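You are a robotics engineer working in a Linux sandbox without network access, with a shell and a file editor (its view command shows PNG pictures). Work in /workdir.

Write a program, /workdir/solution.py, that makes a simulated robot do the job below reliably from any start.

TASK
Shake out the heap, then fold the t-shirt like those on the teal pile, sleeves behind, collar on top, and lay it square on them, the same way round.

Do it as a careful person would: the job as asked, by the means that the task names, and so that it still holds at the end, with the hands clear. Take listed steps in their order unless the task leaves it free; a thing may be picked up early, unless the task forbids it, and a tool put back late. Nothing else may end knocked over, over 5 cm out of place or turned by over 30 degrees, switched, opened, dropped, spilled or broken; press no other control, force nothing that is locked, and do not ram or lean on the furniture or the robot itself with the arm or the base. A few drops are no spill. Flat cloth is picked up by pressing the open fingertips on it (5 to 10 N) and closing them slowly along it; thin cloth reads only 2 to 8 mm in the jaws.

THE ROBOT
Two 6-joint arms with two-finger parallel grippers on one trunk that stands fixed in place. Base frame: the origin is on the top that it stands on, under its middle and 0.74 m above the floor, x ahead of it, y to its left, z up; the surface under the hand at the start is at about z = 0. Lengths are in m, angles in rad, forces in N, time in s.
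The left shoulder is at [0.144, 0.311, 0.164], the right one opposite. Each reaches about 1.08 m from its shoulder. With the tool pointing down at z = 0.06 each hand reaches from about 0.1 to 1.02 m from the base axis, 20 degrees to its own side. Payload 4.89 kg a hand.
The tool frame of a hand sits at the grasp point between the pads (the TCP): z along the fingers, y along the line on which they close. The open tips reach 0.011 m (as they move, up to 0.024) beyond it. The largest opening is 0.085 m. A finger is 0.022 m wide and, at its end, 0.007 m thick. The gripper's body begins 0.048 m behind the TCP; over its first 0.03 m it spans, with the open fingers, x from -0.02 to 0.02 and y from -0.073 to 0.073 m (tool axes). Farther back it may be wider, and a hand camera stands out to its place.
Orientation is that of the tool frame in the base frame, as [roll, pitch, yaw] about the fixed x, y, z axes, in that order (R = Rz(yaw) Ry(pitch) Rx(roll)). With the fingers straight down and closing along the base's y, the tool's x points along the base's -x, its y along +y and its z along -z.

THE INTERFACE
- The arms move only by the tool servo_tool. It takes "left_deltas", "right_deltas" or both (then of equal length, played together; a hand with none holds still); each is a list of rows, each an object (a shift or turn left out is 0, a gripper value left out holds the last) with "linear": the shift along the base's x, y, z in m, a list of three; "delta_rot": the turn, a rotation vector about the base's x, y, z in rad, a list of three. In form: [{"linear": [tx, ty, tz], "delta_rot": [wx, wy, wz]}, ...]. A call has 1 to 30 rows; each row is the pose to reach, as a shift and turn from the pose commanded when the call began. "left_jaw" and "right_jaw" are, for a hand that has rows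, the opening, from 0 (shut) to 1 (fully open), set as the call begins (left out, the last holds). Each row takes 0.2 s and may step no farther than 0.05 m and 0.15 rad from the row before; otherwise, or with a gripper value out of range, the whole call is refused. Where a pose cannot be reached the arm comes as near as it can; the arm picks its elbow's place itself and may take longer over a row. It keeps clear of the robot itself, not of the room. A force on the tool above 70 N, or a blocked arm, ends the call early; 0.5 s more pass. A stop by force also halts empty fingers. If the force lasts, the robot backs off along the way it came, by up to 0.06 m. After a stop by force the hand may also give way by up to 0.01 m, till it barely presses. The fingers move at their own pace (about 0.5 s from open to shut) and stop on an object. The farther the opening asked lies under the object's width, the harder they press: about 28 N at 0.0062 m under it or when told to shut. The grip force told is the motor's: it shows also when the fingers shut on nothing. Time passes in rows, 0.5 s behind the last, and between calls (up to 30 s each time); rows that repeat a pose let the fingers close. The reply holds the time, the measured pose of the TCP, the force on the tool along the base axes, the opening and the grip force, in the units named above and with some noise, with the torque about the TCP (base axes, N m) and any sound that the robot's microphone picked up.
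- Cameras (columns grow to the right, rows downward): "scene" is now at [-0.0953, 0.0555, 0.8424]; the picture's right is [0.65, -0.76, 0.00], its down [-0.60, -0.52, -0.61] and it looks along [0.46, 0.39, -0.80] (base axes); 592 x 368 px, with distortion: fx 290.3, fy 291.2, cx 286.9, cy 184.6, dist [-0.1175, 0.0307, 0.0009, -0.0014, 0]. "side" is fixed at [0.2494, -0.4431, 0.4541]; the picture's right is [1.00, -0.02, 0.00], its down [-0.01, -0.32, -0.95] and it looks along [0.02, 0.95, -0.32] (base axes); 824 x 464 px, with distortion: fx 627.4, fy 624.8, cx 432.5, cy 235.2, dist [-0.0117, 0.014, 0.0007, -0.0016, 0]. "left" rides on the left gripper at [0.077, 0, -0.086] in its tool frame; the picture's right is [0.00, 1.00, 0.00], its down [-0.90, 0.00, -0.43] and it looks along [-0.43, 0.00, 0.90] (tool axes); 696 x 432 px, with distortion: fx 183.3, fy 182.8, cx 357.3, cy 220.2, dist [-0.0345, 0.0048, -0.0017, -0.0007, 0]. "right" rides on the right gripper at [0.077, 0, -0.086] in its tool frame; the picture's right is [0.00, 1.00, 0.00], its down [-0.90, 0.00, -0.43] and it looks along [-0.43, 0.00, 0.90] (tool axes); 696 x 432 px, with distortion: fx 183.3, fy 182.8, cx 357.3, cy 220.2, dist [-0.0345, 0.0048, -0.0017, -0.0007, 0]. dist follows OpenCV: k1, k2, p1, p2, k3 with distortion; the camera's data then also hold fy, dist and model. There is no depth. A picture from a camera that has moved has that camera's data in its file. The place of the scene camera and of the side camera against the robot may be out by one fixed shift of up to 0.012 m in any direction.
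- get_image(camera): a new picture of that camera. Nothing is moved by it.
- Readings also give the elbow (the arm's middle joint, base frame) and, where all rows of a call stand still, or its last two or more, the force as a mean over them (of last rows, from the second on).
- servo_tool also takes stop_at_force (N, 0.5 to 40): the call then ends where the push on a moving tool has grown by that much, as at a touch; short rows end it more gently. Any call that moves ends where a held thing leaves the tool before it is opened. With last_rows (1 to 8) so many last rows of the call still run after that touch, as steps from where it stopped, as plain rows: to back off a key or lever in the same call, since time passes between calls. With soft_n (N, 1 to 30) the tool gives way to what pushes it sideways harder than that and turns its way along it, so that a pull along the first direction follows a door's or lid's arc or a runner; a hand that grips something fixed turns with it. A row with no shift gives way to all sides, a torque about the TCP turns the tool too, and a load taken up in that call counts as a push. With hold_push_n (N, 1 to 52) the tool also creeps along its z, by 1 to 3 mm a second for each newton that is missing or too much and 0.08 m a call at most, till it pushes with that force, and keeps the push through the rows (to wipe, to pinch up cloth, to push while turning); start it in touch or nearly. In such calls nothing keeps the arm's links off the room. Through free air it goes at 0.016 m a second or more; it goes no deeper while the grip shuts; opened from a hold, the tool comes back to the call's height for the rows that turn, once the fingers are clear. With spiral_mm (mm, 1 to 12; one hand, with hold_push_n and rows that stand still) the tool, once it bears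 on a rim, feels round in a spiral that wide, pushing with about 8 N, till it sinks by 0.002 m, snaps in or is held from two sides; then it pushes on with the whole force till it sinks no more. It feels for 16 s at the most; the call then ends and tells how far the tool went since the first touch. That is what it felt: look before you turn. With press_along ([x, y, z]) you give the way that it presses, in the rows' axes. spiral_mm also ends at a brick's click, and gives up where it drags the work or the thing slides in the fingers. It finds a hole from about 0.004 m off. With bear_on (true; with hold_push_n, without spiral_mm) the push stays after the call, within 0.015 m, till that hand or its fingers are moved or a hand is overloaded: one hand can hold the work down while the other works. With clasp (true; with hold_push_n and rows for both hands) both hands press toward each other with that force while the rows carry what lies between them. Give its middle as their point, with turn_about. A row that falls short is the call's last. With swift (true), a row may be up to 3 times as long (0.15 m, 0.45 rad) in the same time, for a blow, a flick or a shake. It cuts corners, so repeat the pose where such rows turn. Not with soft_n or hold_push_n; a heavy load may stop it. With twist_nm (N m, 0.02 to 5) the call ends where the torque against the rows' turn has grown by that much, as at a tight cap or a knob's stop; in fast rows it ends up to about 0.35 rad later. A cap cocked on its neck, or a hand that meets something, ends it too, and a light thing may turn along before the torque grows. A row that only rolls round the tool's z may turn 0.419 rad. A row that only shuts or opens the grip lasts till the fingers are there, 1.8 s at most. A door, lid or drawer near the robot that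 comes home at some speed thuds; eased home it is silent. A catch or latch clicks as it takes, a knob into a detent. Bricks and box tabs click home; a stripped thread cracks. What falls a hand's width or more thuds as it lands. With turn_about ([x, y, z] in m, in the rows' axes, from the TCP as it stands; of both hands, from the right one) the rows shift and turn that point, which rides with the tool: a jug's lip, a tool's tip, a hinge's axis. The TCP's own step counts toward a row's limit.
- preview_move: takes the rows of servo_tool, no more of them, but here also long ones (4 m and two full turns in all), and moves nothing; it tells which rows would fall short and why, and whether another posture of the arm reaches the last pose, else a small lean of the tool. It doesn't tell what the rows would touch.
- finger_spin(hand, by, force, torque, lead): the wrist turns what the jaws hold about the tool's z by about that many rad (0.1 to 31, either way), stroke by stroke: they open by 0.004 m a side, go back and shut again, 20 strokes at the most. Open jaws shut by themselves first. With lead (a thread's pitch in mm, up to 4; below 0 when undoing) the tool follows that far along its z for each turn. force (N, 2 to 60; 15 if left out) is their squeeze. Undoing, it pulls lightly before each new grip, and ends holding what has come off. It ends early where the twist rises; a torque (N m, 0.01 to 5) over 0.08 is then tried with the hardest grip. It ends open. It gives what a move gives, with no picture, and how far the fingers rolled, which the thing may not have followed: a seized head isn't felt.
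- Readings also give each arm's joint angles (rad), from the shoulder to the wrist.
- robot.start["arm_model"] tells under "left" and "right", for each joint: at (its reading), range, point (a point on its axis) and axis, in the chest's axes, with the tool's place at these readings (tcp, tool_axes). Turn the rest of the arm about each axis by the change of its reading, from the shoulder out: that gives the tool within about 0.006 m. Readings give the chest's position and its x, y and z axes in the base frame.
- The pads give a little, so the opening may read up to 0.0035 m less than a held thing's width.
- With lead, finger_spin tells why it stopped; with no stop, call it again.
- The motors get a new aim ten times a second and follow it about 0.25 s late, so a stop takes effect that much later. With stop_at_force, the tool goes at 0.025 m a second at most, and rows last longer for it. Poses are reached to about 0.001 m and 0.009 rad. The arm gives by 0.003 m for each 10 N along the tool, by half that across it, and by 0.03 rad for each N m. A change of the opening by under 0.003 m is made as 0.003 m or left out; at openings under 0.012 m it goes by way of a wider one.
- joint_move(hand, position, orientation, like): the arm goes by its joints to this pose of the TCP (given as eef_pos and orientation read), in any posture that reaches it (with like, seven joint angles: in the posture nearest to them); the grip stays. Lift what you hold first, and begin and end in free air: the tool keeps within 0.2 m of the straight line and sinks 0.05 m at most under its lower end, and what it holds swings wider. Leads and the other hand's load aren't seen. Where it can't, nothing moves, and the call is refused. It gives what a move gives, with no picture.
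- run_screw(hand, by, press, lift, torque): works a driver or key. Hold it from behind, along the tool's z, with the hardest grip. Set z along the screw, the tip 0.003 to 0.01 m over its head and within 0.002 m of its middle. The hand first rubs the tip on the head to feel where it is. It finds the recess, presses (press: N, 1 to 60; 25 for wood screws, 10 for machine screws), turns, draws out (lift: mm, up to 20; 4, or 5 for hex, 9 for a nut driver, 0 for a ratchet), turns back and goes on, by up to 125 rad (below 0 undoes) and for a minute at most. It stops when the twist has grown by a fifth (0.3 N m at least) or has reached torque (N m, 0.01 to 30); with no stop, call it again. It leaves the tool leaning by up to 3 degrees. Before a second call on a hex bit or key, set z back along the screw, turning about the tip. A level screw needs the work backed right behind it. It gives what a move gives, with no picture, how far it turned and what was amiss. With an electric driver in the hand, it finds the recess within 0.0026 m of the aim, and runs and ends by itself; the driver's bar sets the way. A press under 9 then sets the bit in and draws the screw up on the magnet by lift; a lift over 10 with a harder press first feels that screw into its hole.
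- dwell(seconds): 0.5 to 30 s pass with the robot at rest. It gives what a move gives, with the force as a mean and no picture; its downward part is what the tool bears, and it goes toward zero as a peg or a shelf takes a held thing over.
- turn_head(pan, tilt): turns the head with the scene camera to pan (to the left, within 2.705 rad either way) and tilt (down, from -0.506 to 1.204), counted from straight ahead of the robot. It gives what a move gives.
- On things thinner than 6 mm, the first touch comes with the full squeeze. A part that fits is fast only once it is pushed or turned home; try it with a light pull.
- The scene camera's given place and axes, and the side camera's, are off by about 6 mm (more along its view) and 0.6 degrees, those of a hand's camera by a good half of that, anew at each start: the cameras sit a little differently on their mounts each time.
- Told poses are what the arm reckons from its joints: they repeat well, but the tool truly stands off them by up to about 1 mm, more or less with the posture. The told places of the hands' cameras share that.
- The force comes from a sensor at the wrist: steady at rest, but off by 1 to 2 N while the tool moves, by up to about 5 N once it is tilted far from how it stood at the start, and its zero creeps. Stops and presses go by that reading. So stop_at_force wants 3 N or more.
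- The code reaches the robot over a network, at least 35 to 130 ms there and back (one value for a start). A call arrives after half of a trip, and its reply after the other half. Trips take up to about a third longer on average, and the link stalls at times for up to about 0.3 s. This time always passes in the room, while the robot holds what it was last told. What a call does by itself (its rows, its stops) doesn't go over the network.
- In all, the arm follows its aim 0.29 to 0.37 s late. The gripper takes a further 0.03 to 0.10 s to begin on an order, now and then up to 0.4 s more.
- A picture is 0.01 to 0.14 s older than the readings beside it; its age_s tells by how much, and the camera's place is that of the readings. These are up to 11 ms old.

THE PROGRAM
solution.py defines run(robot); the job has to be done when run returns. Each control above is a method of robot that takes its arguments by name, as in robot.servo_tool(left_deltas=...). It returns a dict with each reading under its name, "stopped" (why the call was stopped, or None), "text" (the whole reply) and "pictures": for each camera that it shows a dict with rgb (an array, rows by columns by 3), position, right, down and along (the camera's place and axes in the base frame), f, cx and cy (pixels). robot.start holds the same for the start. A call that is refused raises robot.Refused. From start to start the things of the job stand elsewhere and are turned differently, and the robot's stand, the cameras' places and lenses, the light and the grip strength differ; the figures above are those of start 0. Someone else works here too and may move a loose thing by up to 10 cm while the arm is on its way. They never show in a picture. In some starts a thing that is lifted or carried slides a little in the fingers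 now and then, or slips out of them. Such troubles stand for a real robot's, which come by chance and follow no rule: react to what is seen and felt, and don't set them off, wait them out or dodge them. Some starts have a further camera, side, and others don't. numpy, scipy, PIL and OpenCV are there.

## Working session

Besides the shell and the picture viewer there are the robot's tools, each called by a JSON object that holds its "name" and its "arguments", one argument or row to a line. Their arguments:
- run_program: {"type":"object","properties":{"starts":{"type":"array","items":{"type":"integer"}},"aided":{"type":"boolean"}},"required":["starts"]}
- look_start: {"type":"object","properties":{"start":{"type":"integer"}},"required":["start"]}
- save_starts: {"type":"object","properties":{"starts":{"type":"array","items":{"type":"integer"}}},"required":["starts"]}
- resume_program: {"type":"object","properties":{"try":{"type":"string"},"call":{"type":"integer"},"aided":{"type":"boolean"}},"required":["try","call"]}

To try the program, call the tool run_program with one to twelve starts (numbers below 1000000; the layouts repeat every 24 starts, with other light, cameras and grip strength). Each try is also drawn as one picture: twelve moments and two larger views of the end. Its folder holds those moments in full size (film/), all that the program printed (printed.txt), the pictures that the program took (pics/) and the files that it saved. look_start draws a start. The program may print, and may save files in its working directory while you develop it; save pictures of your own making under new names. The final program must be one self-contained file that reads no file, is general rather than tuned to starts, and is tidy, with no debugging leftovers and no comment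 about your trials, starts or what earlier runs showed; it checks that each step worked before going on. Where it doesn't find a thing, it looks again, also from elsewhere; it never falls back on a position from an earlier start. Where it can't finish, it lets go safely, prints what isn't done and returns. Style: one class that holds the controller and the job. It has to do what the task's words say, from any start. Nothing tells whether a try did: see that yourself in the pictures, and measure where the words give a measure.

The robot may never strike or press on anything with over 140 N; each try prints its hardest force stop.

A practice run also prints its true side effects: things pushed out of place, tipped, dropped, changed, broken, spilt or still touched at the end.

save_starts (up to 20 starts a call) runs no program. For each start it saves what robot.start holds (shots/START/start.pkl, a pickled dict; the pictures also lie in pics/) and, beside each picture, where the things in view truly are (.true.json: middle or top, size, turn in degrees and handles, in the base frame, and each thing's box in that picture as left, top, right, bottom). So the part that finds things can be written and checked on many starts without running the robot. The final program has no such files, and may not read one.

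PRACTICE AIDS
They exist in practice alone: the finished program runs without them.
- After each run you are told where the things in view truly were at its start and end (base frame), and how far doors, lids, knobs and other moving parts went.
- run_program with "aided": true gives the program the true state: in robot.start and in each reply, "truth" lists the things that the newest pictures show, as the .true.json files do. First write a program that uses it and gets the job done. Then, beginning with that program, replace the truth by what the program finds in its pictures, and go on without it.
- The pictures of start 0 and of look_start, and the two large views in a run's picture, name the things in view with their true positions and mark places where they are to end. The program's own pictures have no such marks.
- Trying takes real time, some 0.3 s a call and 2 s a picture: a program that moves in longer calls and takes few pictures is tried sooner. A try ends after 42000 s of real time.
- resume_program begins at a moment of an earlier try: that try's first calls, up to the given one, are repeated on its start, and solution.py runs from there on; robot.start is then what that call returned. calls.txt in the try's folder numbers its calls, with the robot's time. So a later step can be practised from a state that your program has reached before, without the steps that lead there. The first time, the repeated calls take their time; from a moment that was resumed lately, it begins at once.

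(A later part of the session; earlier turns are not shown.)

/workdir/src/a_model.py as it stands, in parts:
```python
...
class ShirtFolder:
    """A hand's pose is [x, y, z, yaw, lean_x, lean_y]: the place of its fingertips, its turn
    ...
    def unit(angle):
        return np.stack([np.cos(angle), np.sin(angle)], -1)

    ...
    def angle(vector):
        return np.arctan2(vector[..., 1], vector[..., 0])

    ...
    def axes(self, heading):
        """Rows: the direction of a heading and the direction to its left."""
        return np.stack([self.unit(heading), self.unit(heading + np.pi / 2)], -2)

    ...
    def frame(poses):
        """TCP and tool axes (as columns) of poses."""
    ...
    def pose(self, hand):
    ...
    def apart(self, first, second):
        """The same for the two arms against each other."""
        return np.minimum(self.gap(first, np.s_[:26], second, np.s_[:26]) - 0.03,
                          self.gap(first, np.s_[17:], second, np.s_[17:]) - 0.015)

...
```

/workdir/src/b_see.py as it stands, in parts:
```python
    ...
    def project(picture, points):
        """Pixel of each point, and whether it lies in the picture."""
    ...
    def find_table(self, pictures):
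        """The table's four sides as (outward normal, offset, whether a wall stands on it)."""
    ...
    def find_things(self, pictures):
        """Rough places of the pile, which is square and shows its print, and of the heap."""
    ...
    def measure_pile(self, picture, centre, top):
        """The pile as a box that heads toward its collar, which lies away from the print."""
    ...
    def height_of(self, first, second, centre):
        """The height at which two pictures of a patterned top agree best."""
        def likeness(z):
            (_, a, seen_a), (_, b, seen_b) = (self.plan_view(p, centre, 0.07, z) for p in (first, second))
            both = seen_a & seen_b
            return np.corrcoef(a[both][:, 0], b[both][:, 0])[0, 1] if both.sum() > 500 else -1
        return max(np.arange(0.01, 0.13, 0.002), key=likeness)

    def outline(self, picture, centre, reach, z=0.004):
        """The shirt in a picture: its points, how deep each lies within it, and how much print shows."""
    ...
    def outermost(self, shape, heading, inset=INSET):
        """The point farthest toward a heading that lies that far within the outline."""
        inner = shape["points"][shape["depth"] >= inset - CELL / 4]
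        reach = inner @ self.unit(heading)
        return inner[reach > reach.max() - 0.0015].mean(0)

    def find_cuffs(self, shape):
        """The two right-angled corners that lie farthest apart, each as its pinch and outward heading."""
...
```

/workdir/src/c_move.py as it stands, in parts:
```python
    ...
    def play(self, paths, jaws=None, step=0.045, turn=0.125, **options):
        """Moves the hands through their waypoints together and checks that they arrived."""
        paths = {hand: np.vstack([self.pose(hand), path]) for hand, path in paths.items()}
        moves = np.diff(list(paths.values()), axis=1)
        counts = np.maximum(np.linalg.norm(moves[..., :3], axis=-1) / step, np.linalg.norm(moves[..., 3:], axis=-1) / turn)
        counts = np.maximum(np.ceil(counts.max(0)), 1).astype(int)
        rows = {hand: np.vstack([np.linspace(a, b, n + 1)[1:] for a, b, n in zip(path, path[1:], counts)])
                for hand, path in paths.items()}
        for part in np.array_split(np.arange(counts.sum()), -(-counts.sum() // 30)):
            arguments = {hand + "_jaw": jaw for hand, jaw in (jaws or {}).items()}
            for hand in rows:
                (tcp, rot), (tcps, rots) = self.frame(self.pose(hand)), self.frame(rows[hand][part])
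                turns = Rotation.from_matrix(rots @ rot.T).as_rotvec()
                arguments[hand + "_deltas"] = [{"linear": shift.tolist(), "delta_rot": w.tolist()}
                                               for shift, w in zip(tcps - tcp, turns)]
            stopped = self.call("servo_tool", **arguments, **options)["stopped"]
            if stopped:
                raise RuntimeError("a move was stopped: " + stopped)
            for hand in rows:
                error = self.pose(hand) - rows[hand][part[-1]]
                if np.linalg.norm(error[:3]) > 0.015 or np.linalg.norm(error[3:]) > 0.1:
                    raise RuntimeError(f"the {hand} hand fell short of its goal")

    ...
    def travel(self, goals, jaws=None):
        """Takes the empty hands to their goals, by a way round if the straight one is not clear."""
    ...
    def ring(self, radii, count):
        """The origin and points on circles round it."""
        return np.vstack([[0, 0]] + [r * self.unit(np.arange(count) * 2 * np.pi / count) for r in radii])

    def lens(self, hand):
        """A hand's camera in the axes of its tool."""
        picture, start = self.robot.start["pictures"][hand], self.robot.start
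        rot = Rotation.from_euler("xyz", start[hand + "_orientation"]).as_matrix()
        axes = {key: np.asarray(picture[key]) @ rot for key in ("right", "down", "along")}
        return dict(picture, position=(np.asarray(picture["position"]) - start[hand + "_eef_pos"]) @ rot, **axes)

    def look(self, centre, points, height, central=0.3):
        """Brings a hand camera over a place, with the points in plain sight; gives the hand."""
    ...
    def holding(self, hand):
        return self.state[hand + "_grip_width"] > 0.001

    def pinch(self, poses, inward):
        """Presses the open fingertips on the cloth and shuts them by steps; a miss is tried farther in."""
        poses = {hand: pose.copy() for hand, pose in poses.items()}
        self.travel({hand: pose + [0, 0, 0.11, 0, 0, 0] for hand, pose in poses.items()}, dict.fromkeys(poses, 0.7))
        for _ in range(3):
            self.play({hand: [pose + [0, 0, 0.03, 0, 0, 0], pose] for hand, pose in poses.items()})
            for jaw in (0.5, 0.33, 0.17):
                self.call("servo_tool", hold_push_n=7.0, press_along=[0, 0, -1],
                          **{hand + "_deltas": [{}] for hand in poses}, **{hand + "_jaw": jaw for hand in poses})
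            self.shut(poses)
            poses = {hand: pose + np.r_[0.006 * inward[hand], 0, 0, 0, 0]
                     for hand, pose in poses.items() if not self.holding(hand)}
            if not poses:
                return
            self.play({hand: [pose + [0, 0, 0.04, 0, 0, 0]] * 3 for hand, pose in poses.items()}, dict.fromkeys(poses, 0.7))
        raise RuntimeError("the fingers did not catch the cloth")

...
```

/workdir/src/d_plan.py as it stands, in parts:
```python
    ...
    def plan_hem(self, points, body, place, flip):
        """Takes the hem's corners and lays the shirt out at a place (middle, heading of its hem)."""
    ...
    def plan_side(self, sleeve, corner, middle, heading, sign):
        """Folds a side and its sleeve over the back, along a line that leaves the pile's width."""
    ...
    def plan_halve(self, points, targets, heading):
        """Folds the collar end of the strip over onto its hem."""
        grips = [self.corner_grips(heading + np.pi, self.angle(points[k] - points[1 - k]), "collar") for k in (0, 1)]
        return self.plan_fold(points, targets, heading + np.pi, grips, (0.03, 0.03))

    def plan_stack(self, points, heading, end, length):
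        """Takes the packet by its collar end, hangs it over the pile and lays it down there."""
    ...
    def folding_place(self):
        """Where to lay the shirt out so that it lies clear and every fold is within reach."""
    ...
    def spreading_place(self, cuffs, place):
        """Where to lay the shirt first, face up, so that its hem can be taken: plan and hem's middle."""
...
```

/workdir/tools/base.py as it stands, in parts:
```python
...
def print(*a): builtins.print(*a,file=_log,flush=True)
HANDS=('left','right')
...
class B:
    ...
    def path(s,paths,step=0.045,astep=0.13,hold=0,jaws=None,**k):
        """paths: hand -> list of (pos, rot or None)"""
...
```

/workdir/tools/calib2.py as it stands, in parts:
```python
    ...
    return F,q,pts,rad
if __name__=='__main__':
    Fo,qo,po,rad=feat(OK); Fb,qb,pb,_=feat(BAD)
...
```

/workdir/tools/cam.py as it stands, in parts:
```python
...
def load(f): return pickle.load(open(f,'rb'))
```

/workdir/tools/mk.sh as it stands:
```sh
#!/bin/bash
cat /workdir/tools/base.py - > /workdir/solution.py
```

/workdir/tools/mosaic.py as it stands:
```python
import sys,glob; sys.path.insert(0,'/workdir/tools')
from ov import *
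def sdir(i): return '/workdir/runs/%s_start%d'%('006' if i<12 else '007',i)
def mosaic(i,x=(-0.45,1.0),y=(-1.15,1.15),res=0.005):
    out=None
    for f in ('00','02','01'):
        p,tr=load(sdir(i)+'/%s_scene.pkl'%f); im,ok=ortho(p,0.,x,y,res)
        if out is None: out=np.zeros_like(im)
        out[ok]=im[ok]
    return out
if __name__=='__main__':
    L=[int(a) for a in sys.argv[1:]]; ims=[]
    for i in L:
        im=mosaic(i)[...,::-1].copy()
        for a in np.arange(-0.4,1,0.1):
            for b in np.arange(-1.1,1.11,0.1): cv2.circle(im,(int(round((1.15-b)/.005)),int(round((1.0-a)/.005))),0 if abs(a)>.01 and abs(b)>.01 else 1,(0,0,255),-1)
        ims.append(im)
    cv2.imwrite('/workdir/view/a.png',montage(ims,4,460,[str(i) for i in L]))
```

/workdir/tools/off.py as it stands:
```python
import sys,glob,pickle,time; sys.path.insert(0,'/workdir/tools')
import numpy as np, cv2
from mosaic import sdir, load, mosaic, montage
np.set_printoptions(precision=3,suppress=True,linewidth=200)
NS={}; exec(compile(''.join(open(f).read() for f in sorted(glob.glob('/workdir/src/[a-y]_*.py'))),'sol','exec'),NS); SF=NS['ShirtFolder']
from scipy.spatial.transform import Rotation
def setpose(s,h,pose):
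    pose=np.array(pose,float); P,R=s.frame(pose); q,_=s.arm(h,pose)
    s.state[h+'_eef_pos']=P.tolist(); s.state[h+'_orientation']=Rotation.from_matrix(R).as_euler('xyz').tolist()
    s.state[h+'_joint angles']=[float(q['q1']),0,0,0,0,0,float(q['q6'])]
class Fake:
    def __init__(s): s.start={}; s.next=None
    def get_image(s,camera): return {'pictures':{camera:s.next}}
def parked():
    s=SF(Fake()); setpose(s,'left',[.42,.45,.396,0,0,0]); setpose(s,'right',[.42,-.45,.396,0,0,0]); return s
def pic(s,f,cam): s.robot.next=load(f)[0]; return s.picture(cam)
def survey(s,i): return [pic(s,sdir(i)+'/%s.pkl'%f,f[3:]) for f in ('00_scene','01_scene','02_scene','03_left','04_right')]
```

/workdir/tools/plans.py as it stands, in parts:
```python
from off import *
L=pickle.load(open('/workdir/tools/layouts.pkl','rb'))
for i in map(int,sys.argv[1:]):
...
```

View /workdir/view/a.png

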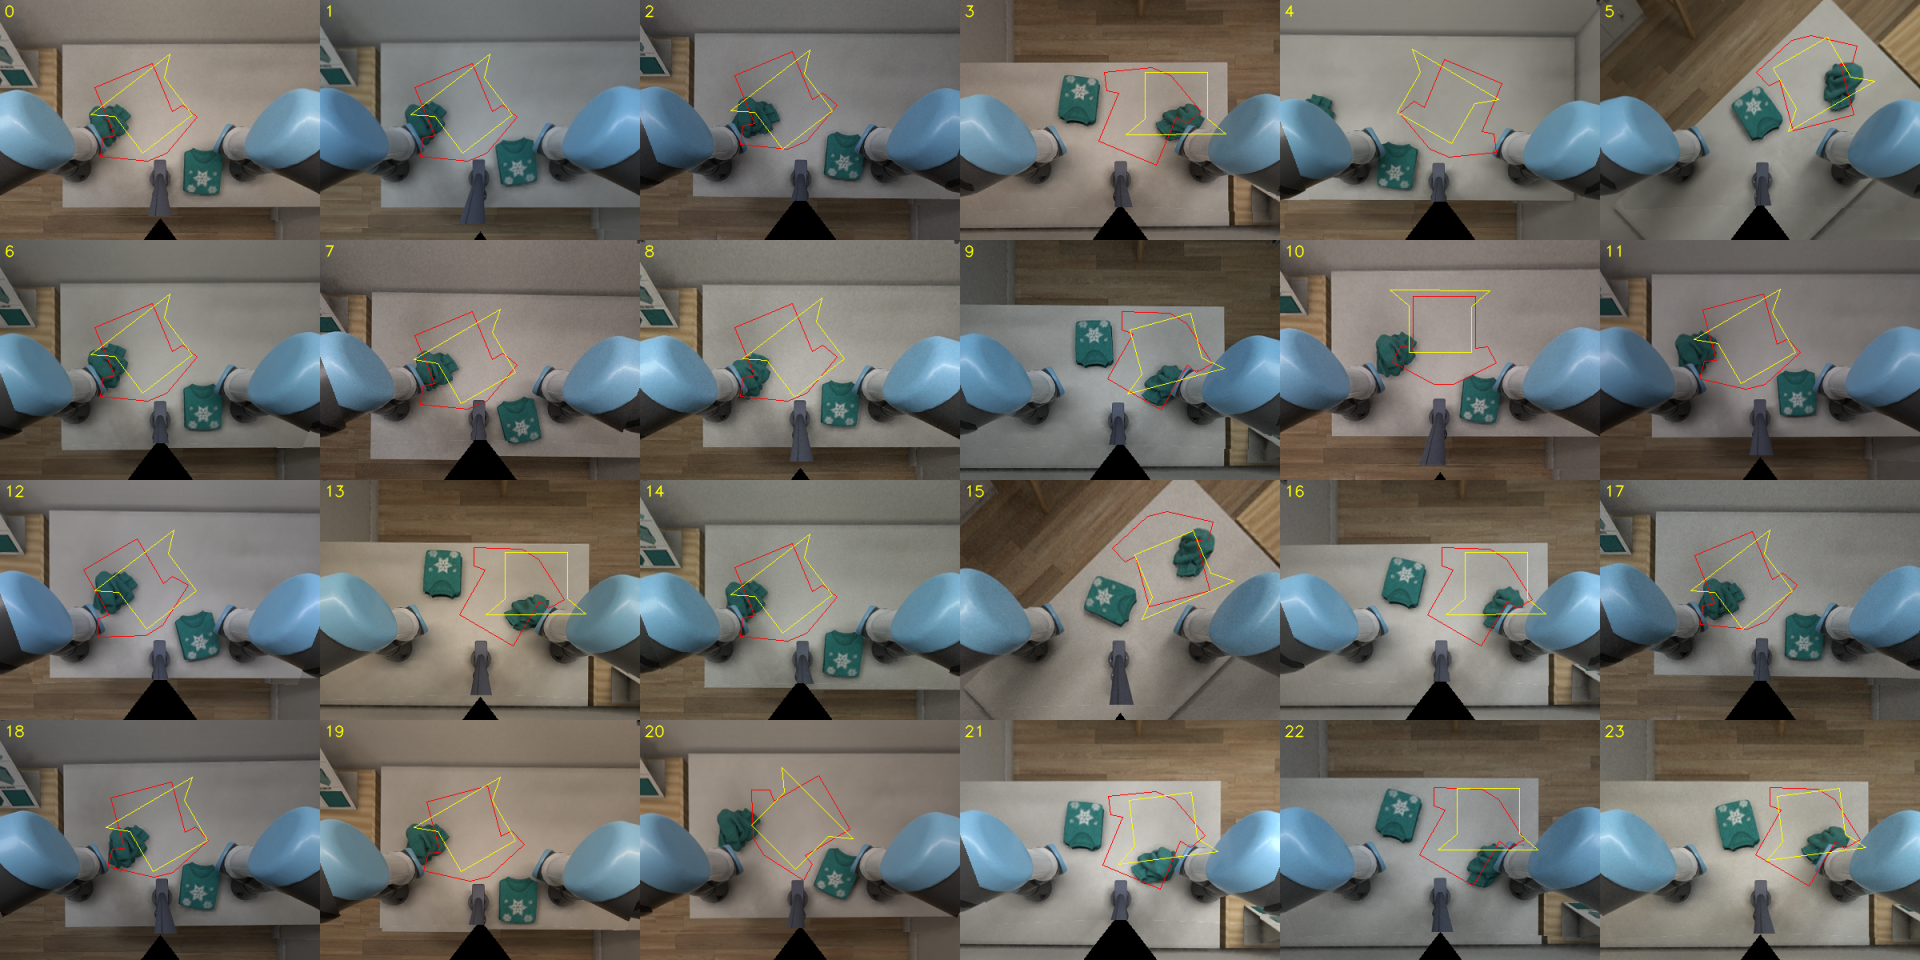

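```bash
cd /workdir; cat > src/e_job.py <<'E'

    # ---------------------------------------------------------------- the job

    def survey(self):
        """Finds the table and the pile; gives the rough place of the heap."""
        self.travel({hand: np.array([0.42, 0.45 * SIDE[hand], 0.4, 0, 0, 0]) for hand in HANDS})
        pictures = []
        for pan in np.array([0.9, 0, -0.9]) * np.copysign(1, self.state["head pan, tilt"][0]):
            self.call("turn_head", pan=float(pan), tilt=1.1)
            pictures.append(self.picture("scene"))
        self.table = self.find_table(pictures)
        things = self.find_things(pictures + [self.picture(hand) for hand in HANDS])
        if len(things) < 2:
            raise RuntimeError("the heap and the pile were not both found")
        self.call("turn_head", pan=0.0, tilt=1.05)
        self.find_pile(things[0])
        return things[1]

    def find_pile(self, centre):
        """Measures the pile from above; the first time also its height, from two pictures."""
        hand = self.look(centre, centre + self.ring((0.08, 0.15), 8), 0.36)
        picture = self.picture(hand)
        if self.pile:
            top = self.pile["top"]
        else:
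            shifted = self.pose(hand) + np.c_[self.ring((0.08,), 8)[1:], np.zeros((8, 4))]
            slack, spheres = self.slack(hand, shifted)
            slack = np.minimum(slack, self.apart(spheres, self.arm(OTHER[hand], self.pose(OTHER[hand]))[1]))
            self.play({hand: [shifted[slack.argmax()]] * 2})
            top = self.height_of(picture, self.picture(hand), centre)
        pile = self.measure_pile(picture, centre, top)
        if not pile:
            raise RuntimeError("the pile could not be made out")
        self.pile = pile

    def see_shirt(self, centre, heading, size, height, z=0.004):
        """Looks down on the shirt, expected within a box of that size."""
        spots = np.array([(a, b) for a in np.linspace(-0.5, 0.5, 5) for b in np.linspace(-0.5, 0.5, 5) if abs(a * b) < 0.2])
        hand = self.look(centre, centre + spots * size @ self.axes(heading), height, 0.15)
        shape = self.outline(self.picture(hand), centre, max(size) / 2 + 0.12, z)
        if not shape:
            raise RuntimeError("the shirt is not where it should be")
        return shape

    def corners(self, shape, heading):
        """The pinches for the two corners of the end that faces a heading, left one first."""
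        for _ in range(2):
            points = np.array([self.outermost(shape, heading + sign * np.pi / 4) for sign in (1, -1)])
            heading = self.angle(points[0] - points[1]) - np.pi / 2
        return points, heading

    def take(self, plan, middle):
        """Pinches the cloth as a plan begins; gives the plan's paths."""
        cost, paths = plan
        if cost > 60:
            raise RuntimeError("the cloth lies out of the hands' reach")
        inward = {hand: (middle - path[0, :2]) / np.linalg.norm(middle - path[0, :2]) for hand, path in paths.items()}
        self.pinch({hand: path[0] for hand, path in paths.items()}, inward)
        return paths

    def shake_out(self, heap, place):
        """Takes the heap by its cuffs, shakes it open and lays it down; gives where."""
        shape = self.see_shirt(heap, 0.0, (0.32, 0.32), 0.42)
        plan, spread = self.spreading_place(self.find_cuffs(shape), place)
        paths = self.take(plan, shape["points"].mean(0))
        hang = -2 - len(LAY_BY_CUFFS)
        self.carry(paths, 1, hang + 1)
        jerk = np.r_[0.04 * self.unit(spread[1]), -0.06, 0, 0, 0]
        self.play({hand: [path[hang] + k * jerk for k in (1, 1, 0, 0) * 3 + (0, 0)] for hand, path in paths.items()},
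                  step=0.1, swift=True)
        self.carry(paths, hang + 1, -2)
        self.release(paths)
        return spread

    def lay_out(self, spread, place):
        """Takes the shirt by its hem and lays it flat on its front."""
        shape = self.see_shirt(*spread, (0.42, 0.48), 0.46)
        points, outward = self.corners(shape, spread[1] + np.pi)
        plan = self.plan_hem(points, -self.unit(outward), place, int(shape["print"] > 0.001))
        paths = self.take(plan, shape["points"].mean(0))
        hang = -2 - len(LAY_BY_HEM)
        self.carry(paths, 1, hang + 1)
        self.carry(paths, hang + 1, -2)
        self.release(paths)

    def centre_line(self, shape, heading):
        """The flat shirt's middle and heading, from its side edges and the points of its collar."""
        for _ in range(2):
            local = shape["points"] @ self.axes(heading).T
            stations = np.percentile(local[:, 0], 99) - np.arange(0.05, 0.19, 0.02)
            edges = np.array([np.percentile(local[abs(local[:, 0] - s) < 0.005, 1], (0, 100)) for s in stations])
            lower = np.array([stations.mean(), np.median(edges.mean(1))]) @ self.axes(heading)
            heading += np.polyfit(stations, edges.mean(1), 1)[0]
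        local = (shape["points"] - lower) @ self.axes(heading).T
        tips = [local[np.where(abs(local[:, 1] - sign * 0.05) < 0.04, 0.2 * sign * local[:, 1] - local[:, 0], -1).argmax()]
                for sign in (1, -1)]
        neck = lower + np.mean(tips, 0) @ self.axes(heading)
        length = local[:, 0].max() - np.mean(tips, 0)[0]
        heading = self.angle(lower - neck)
        return neck + length / 2 * self.unit(heading), heading, length, np.median(np.ptp(edges, axis=1))

    def fold_sides(self, place):
        """Folds both sides with their sleeves over the back; gives the strip's middle and heading."""
        shape = self.see_shirt(*place, (0.5, 0.56), 0.5)
        middle, heading, length, width = self.centre_line(shape, place[1])
        for sign in (1, -1):
            if sign < 0:
                shape = self.see_shirt(middle - 0.08 * self.unit(heading + np.pi / 2), heading, (0.48, 0.4), 0.46)
            sleeve = self.outermost(shape, heading + sign * (np.pi / 2 + 0.25))
            corner = self.outermost(shape, heading + sign * np.pi / 4)
            paths = self.take(self.plan_side(sleeve, corner, middle, heading, sign), middle)
            self.carry(paths, 1, -2)
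            self.release(paths)
        return middle, heading

    def fold_in_half(self, middle, heading):
        """Folds the collar end over onto the hem; gives the packet's middle and heading."""
        shape = self.see_shirt(middle, heading, (0.5, 0.26), 0.46, 0.008)
        strip = self.box_round(shape["points"], heading)
        heading = strip["heading"]
        shoulders = np.array([self.outermost(shape, heading + sign * 0.7 * np.pi) for sign in (1, -1)])
        hem = np.array([self.outermost(shape, heading + sign * np.pi / 4) for sign in (1, -1)])
        local = (shoulders - shoulders.mean(0)) @ self.axes(heading).T
        targets = hem.mean(0) - 0.007 * self.unit(heading) + local * [-1, 1] @ self.axes(heading)
        paths = self.take(self.plan_halve(shoulders, targets, heading), strip["centre"])
        self.carry(paths, 1, -2)
        self.release(paths)
        return targets.mean(0) - 0.075 * self.unit(heading), heading

    def stack(self, middle, heading):
        """Lays the packet on the pile, collar over collar."""
        self.find_pile(self.pile["centre"])
        shape = self.see_shirt(middle, heading, (0.3, 0.26), 0.38, 0.012)
        packet = self.box_round(shape["points"], heading)
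        heading = packet["heading"]
        local = (np.array([self.outermost(shape, heading + sign * 0.3 * np.pi, 0.02) for sign in (1, -1)])
                 - packet["centre"]) @ self.axes(heading).T
        local[:, 0] = local[:, 0].min()
        end = self.pile["centre"] + local.mean(0) @ self.axes(self.pile["heading"])
        plan = self.plan_stack(packet["centre"] + local @ self.axes(heading), heading, end, local[0, 0] + packet["size"][0] / 2)
        paths = self.take(plan, packet["centre"])
        hang = -2 - len(LAY_PACKET)
        self.carry(paths, 1, hang + 1)
        self.carry(paths, hang + 1, -2)
        self.release(paths, 0.5)

    def check(self):
        centre = self.pile["centre"]
        self.picture(self.look(centre, centre + self.ring((0.08, 0.16), 8), 0.36))

    def let_go(self):
        """Opens the hands and takes them up and away."""
        self.call("servo_tool", **{hand + "_deltas": [{}] * 3 for hand in HANDS}, **{hand + "_jaw": 0.6 for hand in HANDS})

    def do_job(self):
        try:
            heap = self.survey()
            place = self.folding_place()
            self.lay_out(self.shake_out(heap, place), place)
            self.stack(*self.fold_in_half(*self.fold_sides(place)))
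            self.check()
        except (RuntimeError, self.robot.Refused) as trouble:
            self.let_go()
            print("Not done:", trouble)


def run(robot):
    ShirtFolder(robot).do_job()
E
cat > src/z_dev.py <<'E'


import os, pickle, time, traceback, builtins, copy
np.set_printoptions(precision=3, suppress=True, linewidth=200)
_log = None
def log(*a):
    global _log
    _log = _log or open('log.txt', 'a')
    builtins.print(*a, file=_log, flush=True)
class Dev(ShirtFolder):
    step = 'start'; count = 0; extra = True
    def call(self, name, **k):
        t = time.time(); r = super().call(name, **k); L = self.state
        n = max([len(v) for kk, v in k.items() if kk.endswith('deltas')] + [0])
        log('   ', name, n, 't', L['t'], 'real %.0f' % (time.time() - t), *[x for h in HANDS for x in (h[0].upper(), self.pose(h), L[h + '_ft_force'], L[h + '_grip_width'])], r.get('stopped') or '')
        return r
    def save(self, p, name):
        pickle.dump((p, None), open('%02d_%s_%s.pkl' % (self.count, self.step, name), 'wb')); self.count += 1
    def picture(self, cam):
        p = super().picture(cam); self.save(p, 'look' if cam != 'scene' else 'scene'); return p
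    def snap(self, name, cams):
        for cam in cams:
            if self.extra and cam in self.robot.start['pictures']: self.save(self.robot.get_image(camera=cam)['pictures'][cam], name + cam[:2])
    def take(self, plan, middle):
        cost, paths = plan
        log('PLAN', self.step, 'cost %.1f' % cost, 'apart %.3f' % self.apart(*[self.arm(h, paths[h])[1] for h in HANDS]).min() if len(paths) == 2 else '')
        for h, p in paths.items(): log('PLAN  ', h, 'slack %.3f' % self.slack(h, p)[0].min(), p[0], p[-3], 'spin %.0f leans %.2f %.2f' % (np.degrees(p[-3, 3] - p[0, 3]), np.linalg.norm(p[0, 4:]), np.linalg.norm(p[-3, 4:])))
        r = super().take(plan, middle); log('PINCH', self.step, [self.state[h + '_grip_width'] for h in HANDS]); return r
    def carry(self, paths, first, last, **k):
        super().carry(paths, first, last, **k)
        if last != -2: self.snap('hang', ('side', 'scene'))
    def release(self, paths, *a, **k):
        self.snap('down', ('side',) + (HANDS if self.step != 'shake_out' else ())); super().release(paths, *a, **k)
    def centre_line(self, *a):
        r = super().centre_line(*a); log('FLAT', r); return r
    def box_round(self, *a):
        r = super().box_round(*a)
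        if self.step != 'survey': log('BOX', self.step, r)
        return r
def _stage(name):
    f = getattr(ShirtFolder, name)
    def g(self, *a, **k):
        old = self.step; self.step = name; log('STEP', name, self.state['t'], a if len(str(a)) < 300 else ''); r = f(self, *a, **k); log('DONE', name, self.state['t'], r if len(str(r)) < 300 else '', self.pile if name in ('survey', 'stack') else ''); self.step = old; return r
    setattr(Dev, name, g)
for _n in STAGES if 'STAGES' in globals() else ('survey', 'shake_out', 'lay_out', 'fold_sides', 'fold_in_half', 'stack', 'check'): _stage(_n)
def run(robot):
    n = int(os.getcwd().split('start')[-1]); variant(n)
    try: Dev(robot).do_job()
    except Exception: log(traceback.format_exc()); print(traceback.format_exc())
E
cat > src/zz_var.py <<'E'
STARTS = [2, 10, 11, 12, 17, 20, 0, 1, 3, 13, 22, 5]
def variant(n):
    i = STARTS.index(n) if n in STARTS else 0
    only = lambda k: tuple(0 if j == k else 8 for j in range(3))
    GRIPS['hem'] = ((0.4, 0.8) if i < 6 else (0.0, 0.3)) + (only(i % 3),)
    GRIPS['collar'] = (0.5, 1.0, only((i + i // 3) % 3))
    GRIPS['side'] = (0.3, 0.8, only(i % 2))
    GRIPS['sleeve'] = (0.3, 0.9, None) if i // 2 % 2 else (0.0, 0.5, None)
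    GRIPS['packet'] = (0.2, 0, only((i + 2 * (i // 3)) % 3))
    log('VARIANT', GRIPS)
E
cat > tools/mock.py <<'E'
"""kinematic mock: no cloth physics; the shirt's outline is scripted by stage"""
from off import *
import os
src=''.join(open(f).read() for f in sorted(glob.glob('/workdir/src/*.py'))); G={}; exec(compile(src,'solution','exec'),G); open('/tmp/sol.py','w').write(src)
L=pickle.load(open('/workdir/tools/layouts.pkl','rb'))
class Mock:
    class Refused(Exception): pass
    def __init__(m,i):
        m.i=i; m.start=pickle.load(open('/workdir/shots/%d/start.pkl'%i,'rb')); m.s=s=SF(m); s.state=dict(m.start); s.table=L[i]['table']; s.pile=L[i]['pile']; m.worst={}; m.n=0; m.rel=[]
        c=L[i]['cuffs']; a=s.angle(c[1]-c[0]); m.poly=c.mean(0)+np.array([(-.125,.012),(-.08,-.05),(-.04,-.09),(.04,-.09),(.085,-.04),(.126,0),(.085,.04),(.04,.09),(-.04,.09),(-.07,.05)])@s.axes(a); m.print=None
    def reply(m): return dict(m.s.state,stopped=None)
    def turn_head(m,pan,tilt): m.s.state['head pan, tilt']=[pan,tilt]; m.s.state['t']+=1.3; return m.reply()
    def servo_tool(m,**k):
        s=m.s; P={}; n=0
        for h in ('left','right'):
            rows=k.get(h+'_deltas')
            if rows is None: continue
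            assert 0<len(rows)<=30 and n in(0,len(rows)); n=len(rows)
            p0,R0=s.frame(s.pose(h)); pl,Rl=p0,R0; P[h]=[]; f=3 if k.get('swift') else 1
            for r in rows:
                p=p0+r.get('linear',[0,0,0]); R=Rotation.from_rotvec(r.get('delta_rot',[0,0,0])).as_matrix()@R0
                assert np.linalg.norm(p-pl)<=0.05*f and Rotation.from_matrix(R@Rl.T).magnitude()<=0.15*f,(p-pl,Rotation.from_matrix(R@Rl.T).magnitude())
                pl,Rl=p,R; s.state[h+'_eef_pos']=p.tolist(); s.state[h+'_orientation']=Rotation.from_matrix(R).as_euler('xyz').tolist(); q=s.pose(h); setpose(s,h,q); P[h].append(q)
            if h+'_jaw' in k:
                was=s.state[h+'_grip_width']; s.state[h+'_grip_width']=max(0.085*k[h+'_jaw'],0.004)
                if was<0.005 and k[h+'_jaw']>0: m.rel.append(P[h][0][:2])
                if k[h+'_jaw']==0: m.got=np.array([s.pose(x)[:2] for x in ('left','right')])
        sp={}
        for h in ('left','right'):
            sl,sp[h]=s.slack(h,np.array(P.get(h,[s.pose(h)]*n))); key=(m.job.step,'free' if k.get('swift') else 'work'); m.worst[key]=min(m.worst.get(key,1),sl.min())
        m.worst[key]=min(m.worst[key],s.apart(sp['left'],sp['right']).min())
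        if len(m.rel)==2: m.released(np.array(m.rel)); m.rel=[]
        s.state['t']=round(s.state['t']+0.2*n+0.6+(0.6 if 'hold_push_n' in k else 0),1); return m.reply()
    def released(m,p):
        s=m.s; m.n+=1; c=p.mean(0); a=s.angle(p[0]-p[1])-np.pi/2; sym=lambda h:np.vstack([h,np.array(h)[::-1]*[1,-1]])
        if m.n<=2 and np.cos(s.pile['heading'])<0: a+=np.pi
        if m.n==1: m.poly=c+sym([(-.31,.157),(-.07,.157),(-.05,.22),(.015,.25)])@s.axes(a); m.print=c-0.05*s.unit(a)
        if m.n==2: m.c,m.a=c-0.2*s.unit(a),a; m.half=np.array([(0.22,0.157),(-0.04,0.157),(-0.03,0.215),(-0.11,0.26),(-0.21,0.058),(-0.22,0.05),(-0.212,0)]); m.poly=m.c+sym(m.half)@s.axes(a); m.print=None
        strip=np.array([(.22,.09),(-.195,.09),(-.21,.058),(-.22,.05),(-.212,0)])
        if m.n==3:
            sg=np.sign((m.got.mean(0)-m.c)@s.axes(m.a)[1]); m.poly=m.c+np.vstack([strip,m.half[::-1]*[1,-1]])*[1,sg]@s.axes(m.a)
        if m.n==4: m.poly=m.c+sym(strip)@s.axes(m.a)
        if m.n==5: m.poly=m.c+sym([(0,.09),(.21,.09),(.225,.05)])@s.axes(m.a); m.print=m.c+0.08*s.unit(m.a)
        if m.n==6: m.poly=None
    def get_image(m,camera):
        s=m.s
        if camera in('scene','side'):
            k=int(round(s.state['head pan, tilt'][0]/0.9))+1; return {'pictures':{camera:load(sdir(m.i)+'/%02d_scene.pkl'%k)[0]}}
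        l=s.lens(camera); P,R=s.frame(s.pose(camera)); p=dict(l,position=P+R@l['position'],**{k:R@l[k] for k in('right','down','along')})
        im=np.full(l['rgb'].shape,150,'u1')
        def draw(poly,z,col):
            poly=np.vstack([np.linspace(a,b,12) for a,b in zip(poly,np.roll(poly,-1,0))]); u,v,ok=s.project(p,np.c_[poly,np.full(len(poly),z)])
            if ok.sum()>2: cv2.fillPoly(im,[np.round(np.c_[u,v][ok]*16).astype('i4')],col,cv2.LINE_AA,4)
        star=np.array([(0.045 if k%2 else 0.025)*s.unit(k*np.pi/6) for k in range(12)])
        if m.poly is not None: draw(m.poly,0.004,(45,110,100))
        if m.poly is not None and m.print is not None: draw(m.print+star,0.004,(160,160,160))
        q=s.pile; draw(q['centre']+q['size']/2*np.array([(1,1),(1,-1),(-1,-1),(-1,1)])@s.axes(q['heading']),0.038,(45,110,100)); draw(q['centre']-0.03*s.unit(q['heading'])+star,0.042,(160,160,160))
        p['rgb']=im; return {'pictures':{camera:p}}
if __name__=='__main__':
    for i in map(int,sys.argv[1:]):
        d='/tmp/mock_start%d'%i; os.system('rm -rf %s; mkdir %s'%(d,d)); os.chdir(d); G['_log']=None; G['variant'](i); t=time.time()
        m=Mock(i); m.job=G['Dev'](m); m.job.extra=False; m.job.do_job()
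        print(i,'t',m.s.state['t'],'cpu %.0f'%(time.time()-t),'released',m.n,{k:round(float(v),3) for k,v in m.worst.items() if v<-0.002},flush=True)
E
tools/py tools/mock.py 2 && grep -v "^    " /tmp/mock_start2/log.txt | cut -c1-250
```

```text
2 t 128.4 cpu 9 released 6 {}
VARIANT {'hem': (0.4, 0.8, (0, 8, 8)), 'plain': (0, 0, (0.5, 0, 0)), 'sleeve': (0.0, 0.5, None), 'side': (0.3, 0.8, (0, 8, 8)), 'collar': (0.5, 1.0, (0, 8, 8)), 'packet': (0.2, 0, (0, 8, 8))}
STEP survey 0.0 ()
DONE survey 9.6 [0.294 0.22 ] {'centre': array([ 0.113, -0.212]), 'heading': np.float64(-0.09966867063816079), 'size': array([0.236, 0.196]), 'top': np.float64(0.042)}
STEP shake_out 9.6 (array([0.294, 0.22 ]), (array([0.28, 0.12]), np.float64(0.39269908169872014)))
PLAN shake_out cost 0.8 apart 0.029
PLAN   left slack 0.026 [ 0.275  0.326  0.011 -0.649  0.199 -0.151] [ 0.358  0.315  0.04  -0.08   0.     0.   ] spin 33 leans 0.25 0.00
PLAN   right slack 0.019 [0.292 0.124 0.008 1.562 0.    0.   ] [ 0.64  -0.053  0.04   2.132 -0.2    0.   ] spin 33 leans 0.00 0.20
PINCH shake_out [0.004, 0.004]
DONE shake_out 32.0 (array([0.38, 0.04]), np.float64(0.6544984694978693)) 
STEP lay_out 32.0 ((array([0.38, 0.04]), np.float64(0.6544984694978693)), (array([0.28, 0.12]), np.float64(0.39269908169872014)))
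PLAN lay_out cost 3.3 apart 0.084
PLAN   left slack 0.022 [ 0.182  0.064  0.012 -2.488 -0.298 -0.228] [ 0.411  0.326  0.014 -2.749  0.739  0.106] spin -15 leans 0.38 0.75
PLAN   right slack 0.022 [ 0.352 -0.158  0.011  0.654 -0.198 -0.152] [0.518 0.067 0.014 0.393 0.319 0.306] spin -15 leans 0.25 0.44
PINCH lay_out [0.004, 0.004]
DONE lay_out 54.2 None 
STEP fold_sides 54.2 ((array([0.28, 0.12]), np.float64(0.39269908169872014)),)
FLAT (array([0.28, 0.12]), np.float64(0.3905252180711717), np.float64(0.4432987923044645), np.float64(0.31722825632064167))
PLAN fold_sides cost 1.5 apart 0.025
PLAN   left slack 0.004 [ 0.093  0.3    0.013  1.961  0.19  -0.462] [ 0.196  0.05   0.025  1.961  0.39  -0.462] spin 0 leans 0.50 0.61
PLAN   right slack 0.023 [ 0.414  0.328  0.011  1.961 -0.095  0.231] [ 0.445  0.252  0.02   1.961  0.305 -0.74 ] spin 0 leans 0.25 0.80
PINCH fold_sides [0.004, 0.004]
PLAN fold_sides cost 1.2 apart 0.022
PLAN   left slack 0.023 [ 0.522  0.068  0.011 -1.18   0.095 -0.231] [ 0.492  0.143  0.02  -1.18  -0.305  0.74 ] spin 0 leans 0.25 0.80
PLAN   right slack 0.027 [ 0.274 -0.138  0.008 -0.48   0.     0.   ] [ 0.166  0.108  0.025 -1.88   0.449  0.179] spin -80 leans 0.00 0.48
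PINCH fold_sides [0.004, 0.004]
DONE fold_sides 88.4 (array([0.28, 0.12]), np.float64(0.3905252180711717)) 
STEP fold_in_half 88.4 (array([0.28, 0.12]), np.float64(0.3905252180711717))
BOX fold_in_half {'centre': array([0.28, 0.12]), 'heading': np.float64(0.39060706879392604), 'size': array([0.44 , 0.184])}
PLAN fold_in_half cost 3.5 apart 0.015
PLAN   left slack 0.017 [ 0.083  0.116  0.018  0.391 -0.423  0.042] [0.432 0.261 0.03  0.391 0.725 0.381] spin 0 leans 0.42 0.82
PLAN   right slack 0.008 [ 0.137 -0.017  0.018  0.391 -0.271 -0.328] [ 0.487  0.128  0.03   0.391  0.444 -0.1  ] spin 0 leans 0.42 0.45
PINCH fold_in_half [0.004, 0.004]
DONE fold_in_half 104.2 (array([0.39 , 0.166]), np.float64(0.39060706879392604)) 
STEP stack 104.2 (array([0.39 , 0.166]), np.float64(0.39060706879392604))
BOX stack {'centre': array([ 0.113, -0.212]), 'heading': np.float64(1.4711276561567357), 'size': array([0.196, 0.236])}
BOX stack {'centre': array([ 0.113, -0.212]), 'heading': np.float64(-0.09966867063816091), 'size': array([0.236, 0.196])}
BOX stack {'centre': array([0.385, 0.163]), 'heading': np.float64(0.39140515159359546), 'size': array([0.225, 0.181])}
PLAN stack cost 5.5 apart 0.001
PLAN   right slack 0.018 [ 0.485  0.132  0.019  3.533  0.192 -0.137] [ 0.187 -0.287  0.067  3.042  0.179  0.201] spin -28 leans 0.24 0.27
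PLAN   left slack 0.028 [ 0.433  0.258  0.019 -2.75   0.039  0.233] [ 0.2   -0.151  0.067 -3.241  0.219  0.599] spin -28 leans 0.24 0.64
PINCH stack [0.004, 0.004]
DONE stack 127.4 None {'centre': array([ 0.113, -0.212]), 'heading': np.float64(-0.09966867063816091), 'size': array([0.236, 0.196]), 'top': np.float64(0.042)}
STEP check 127.4 ()
DONE check 128.4 None 
```

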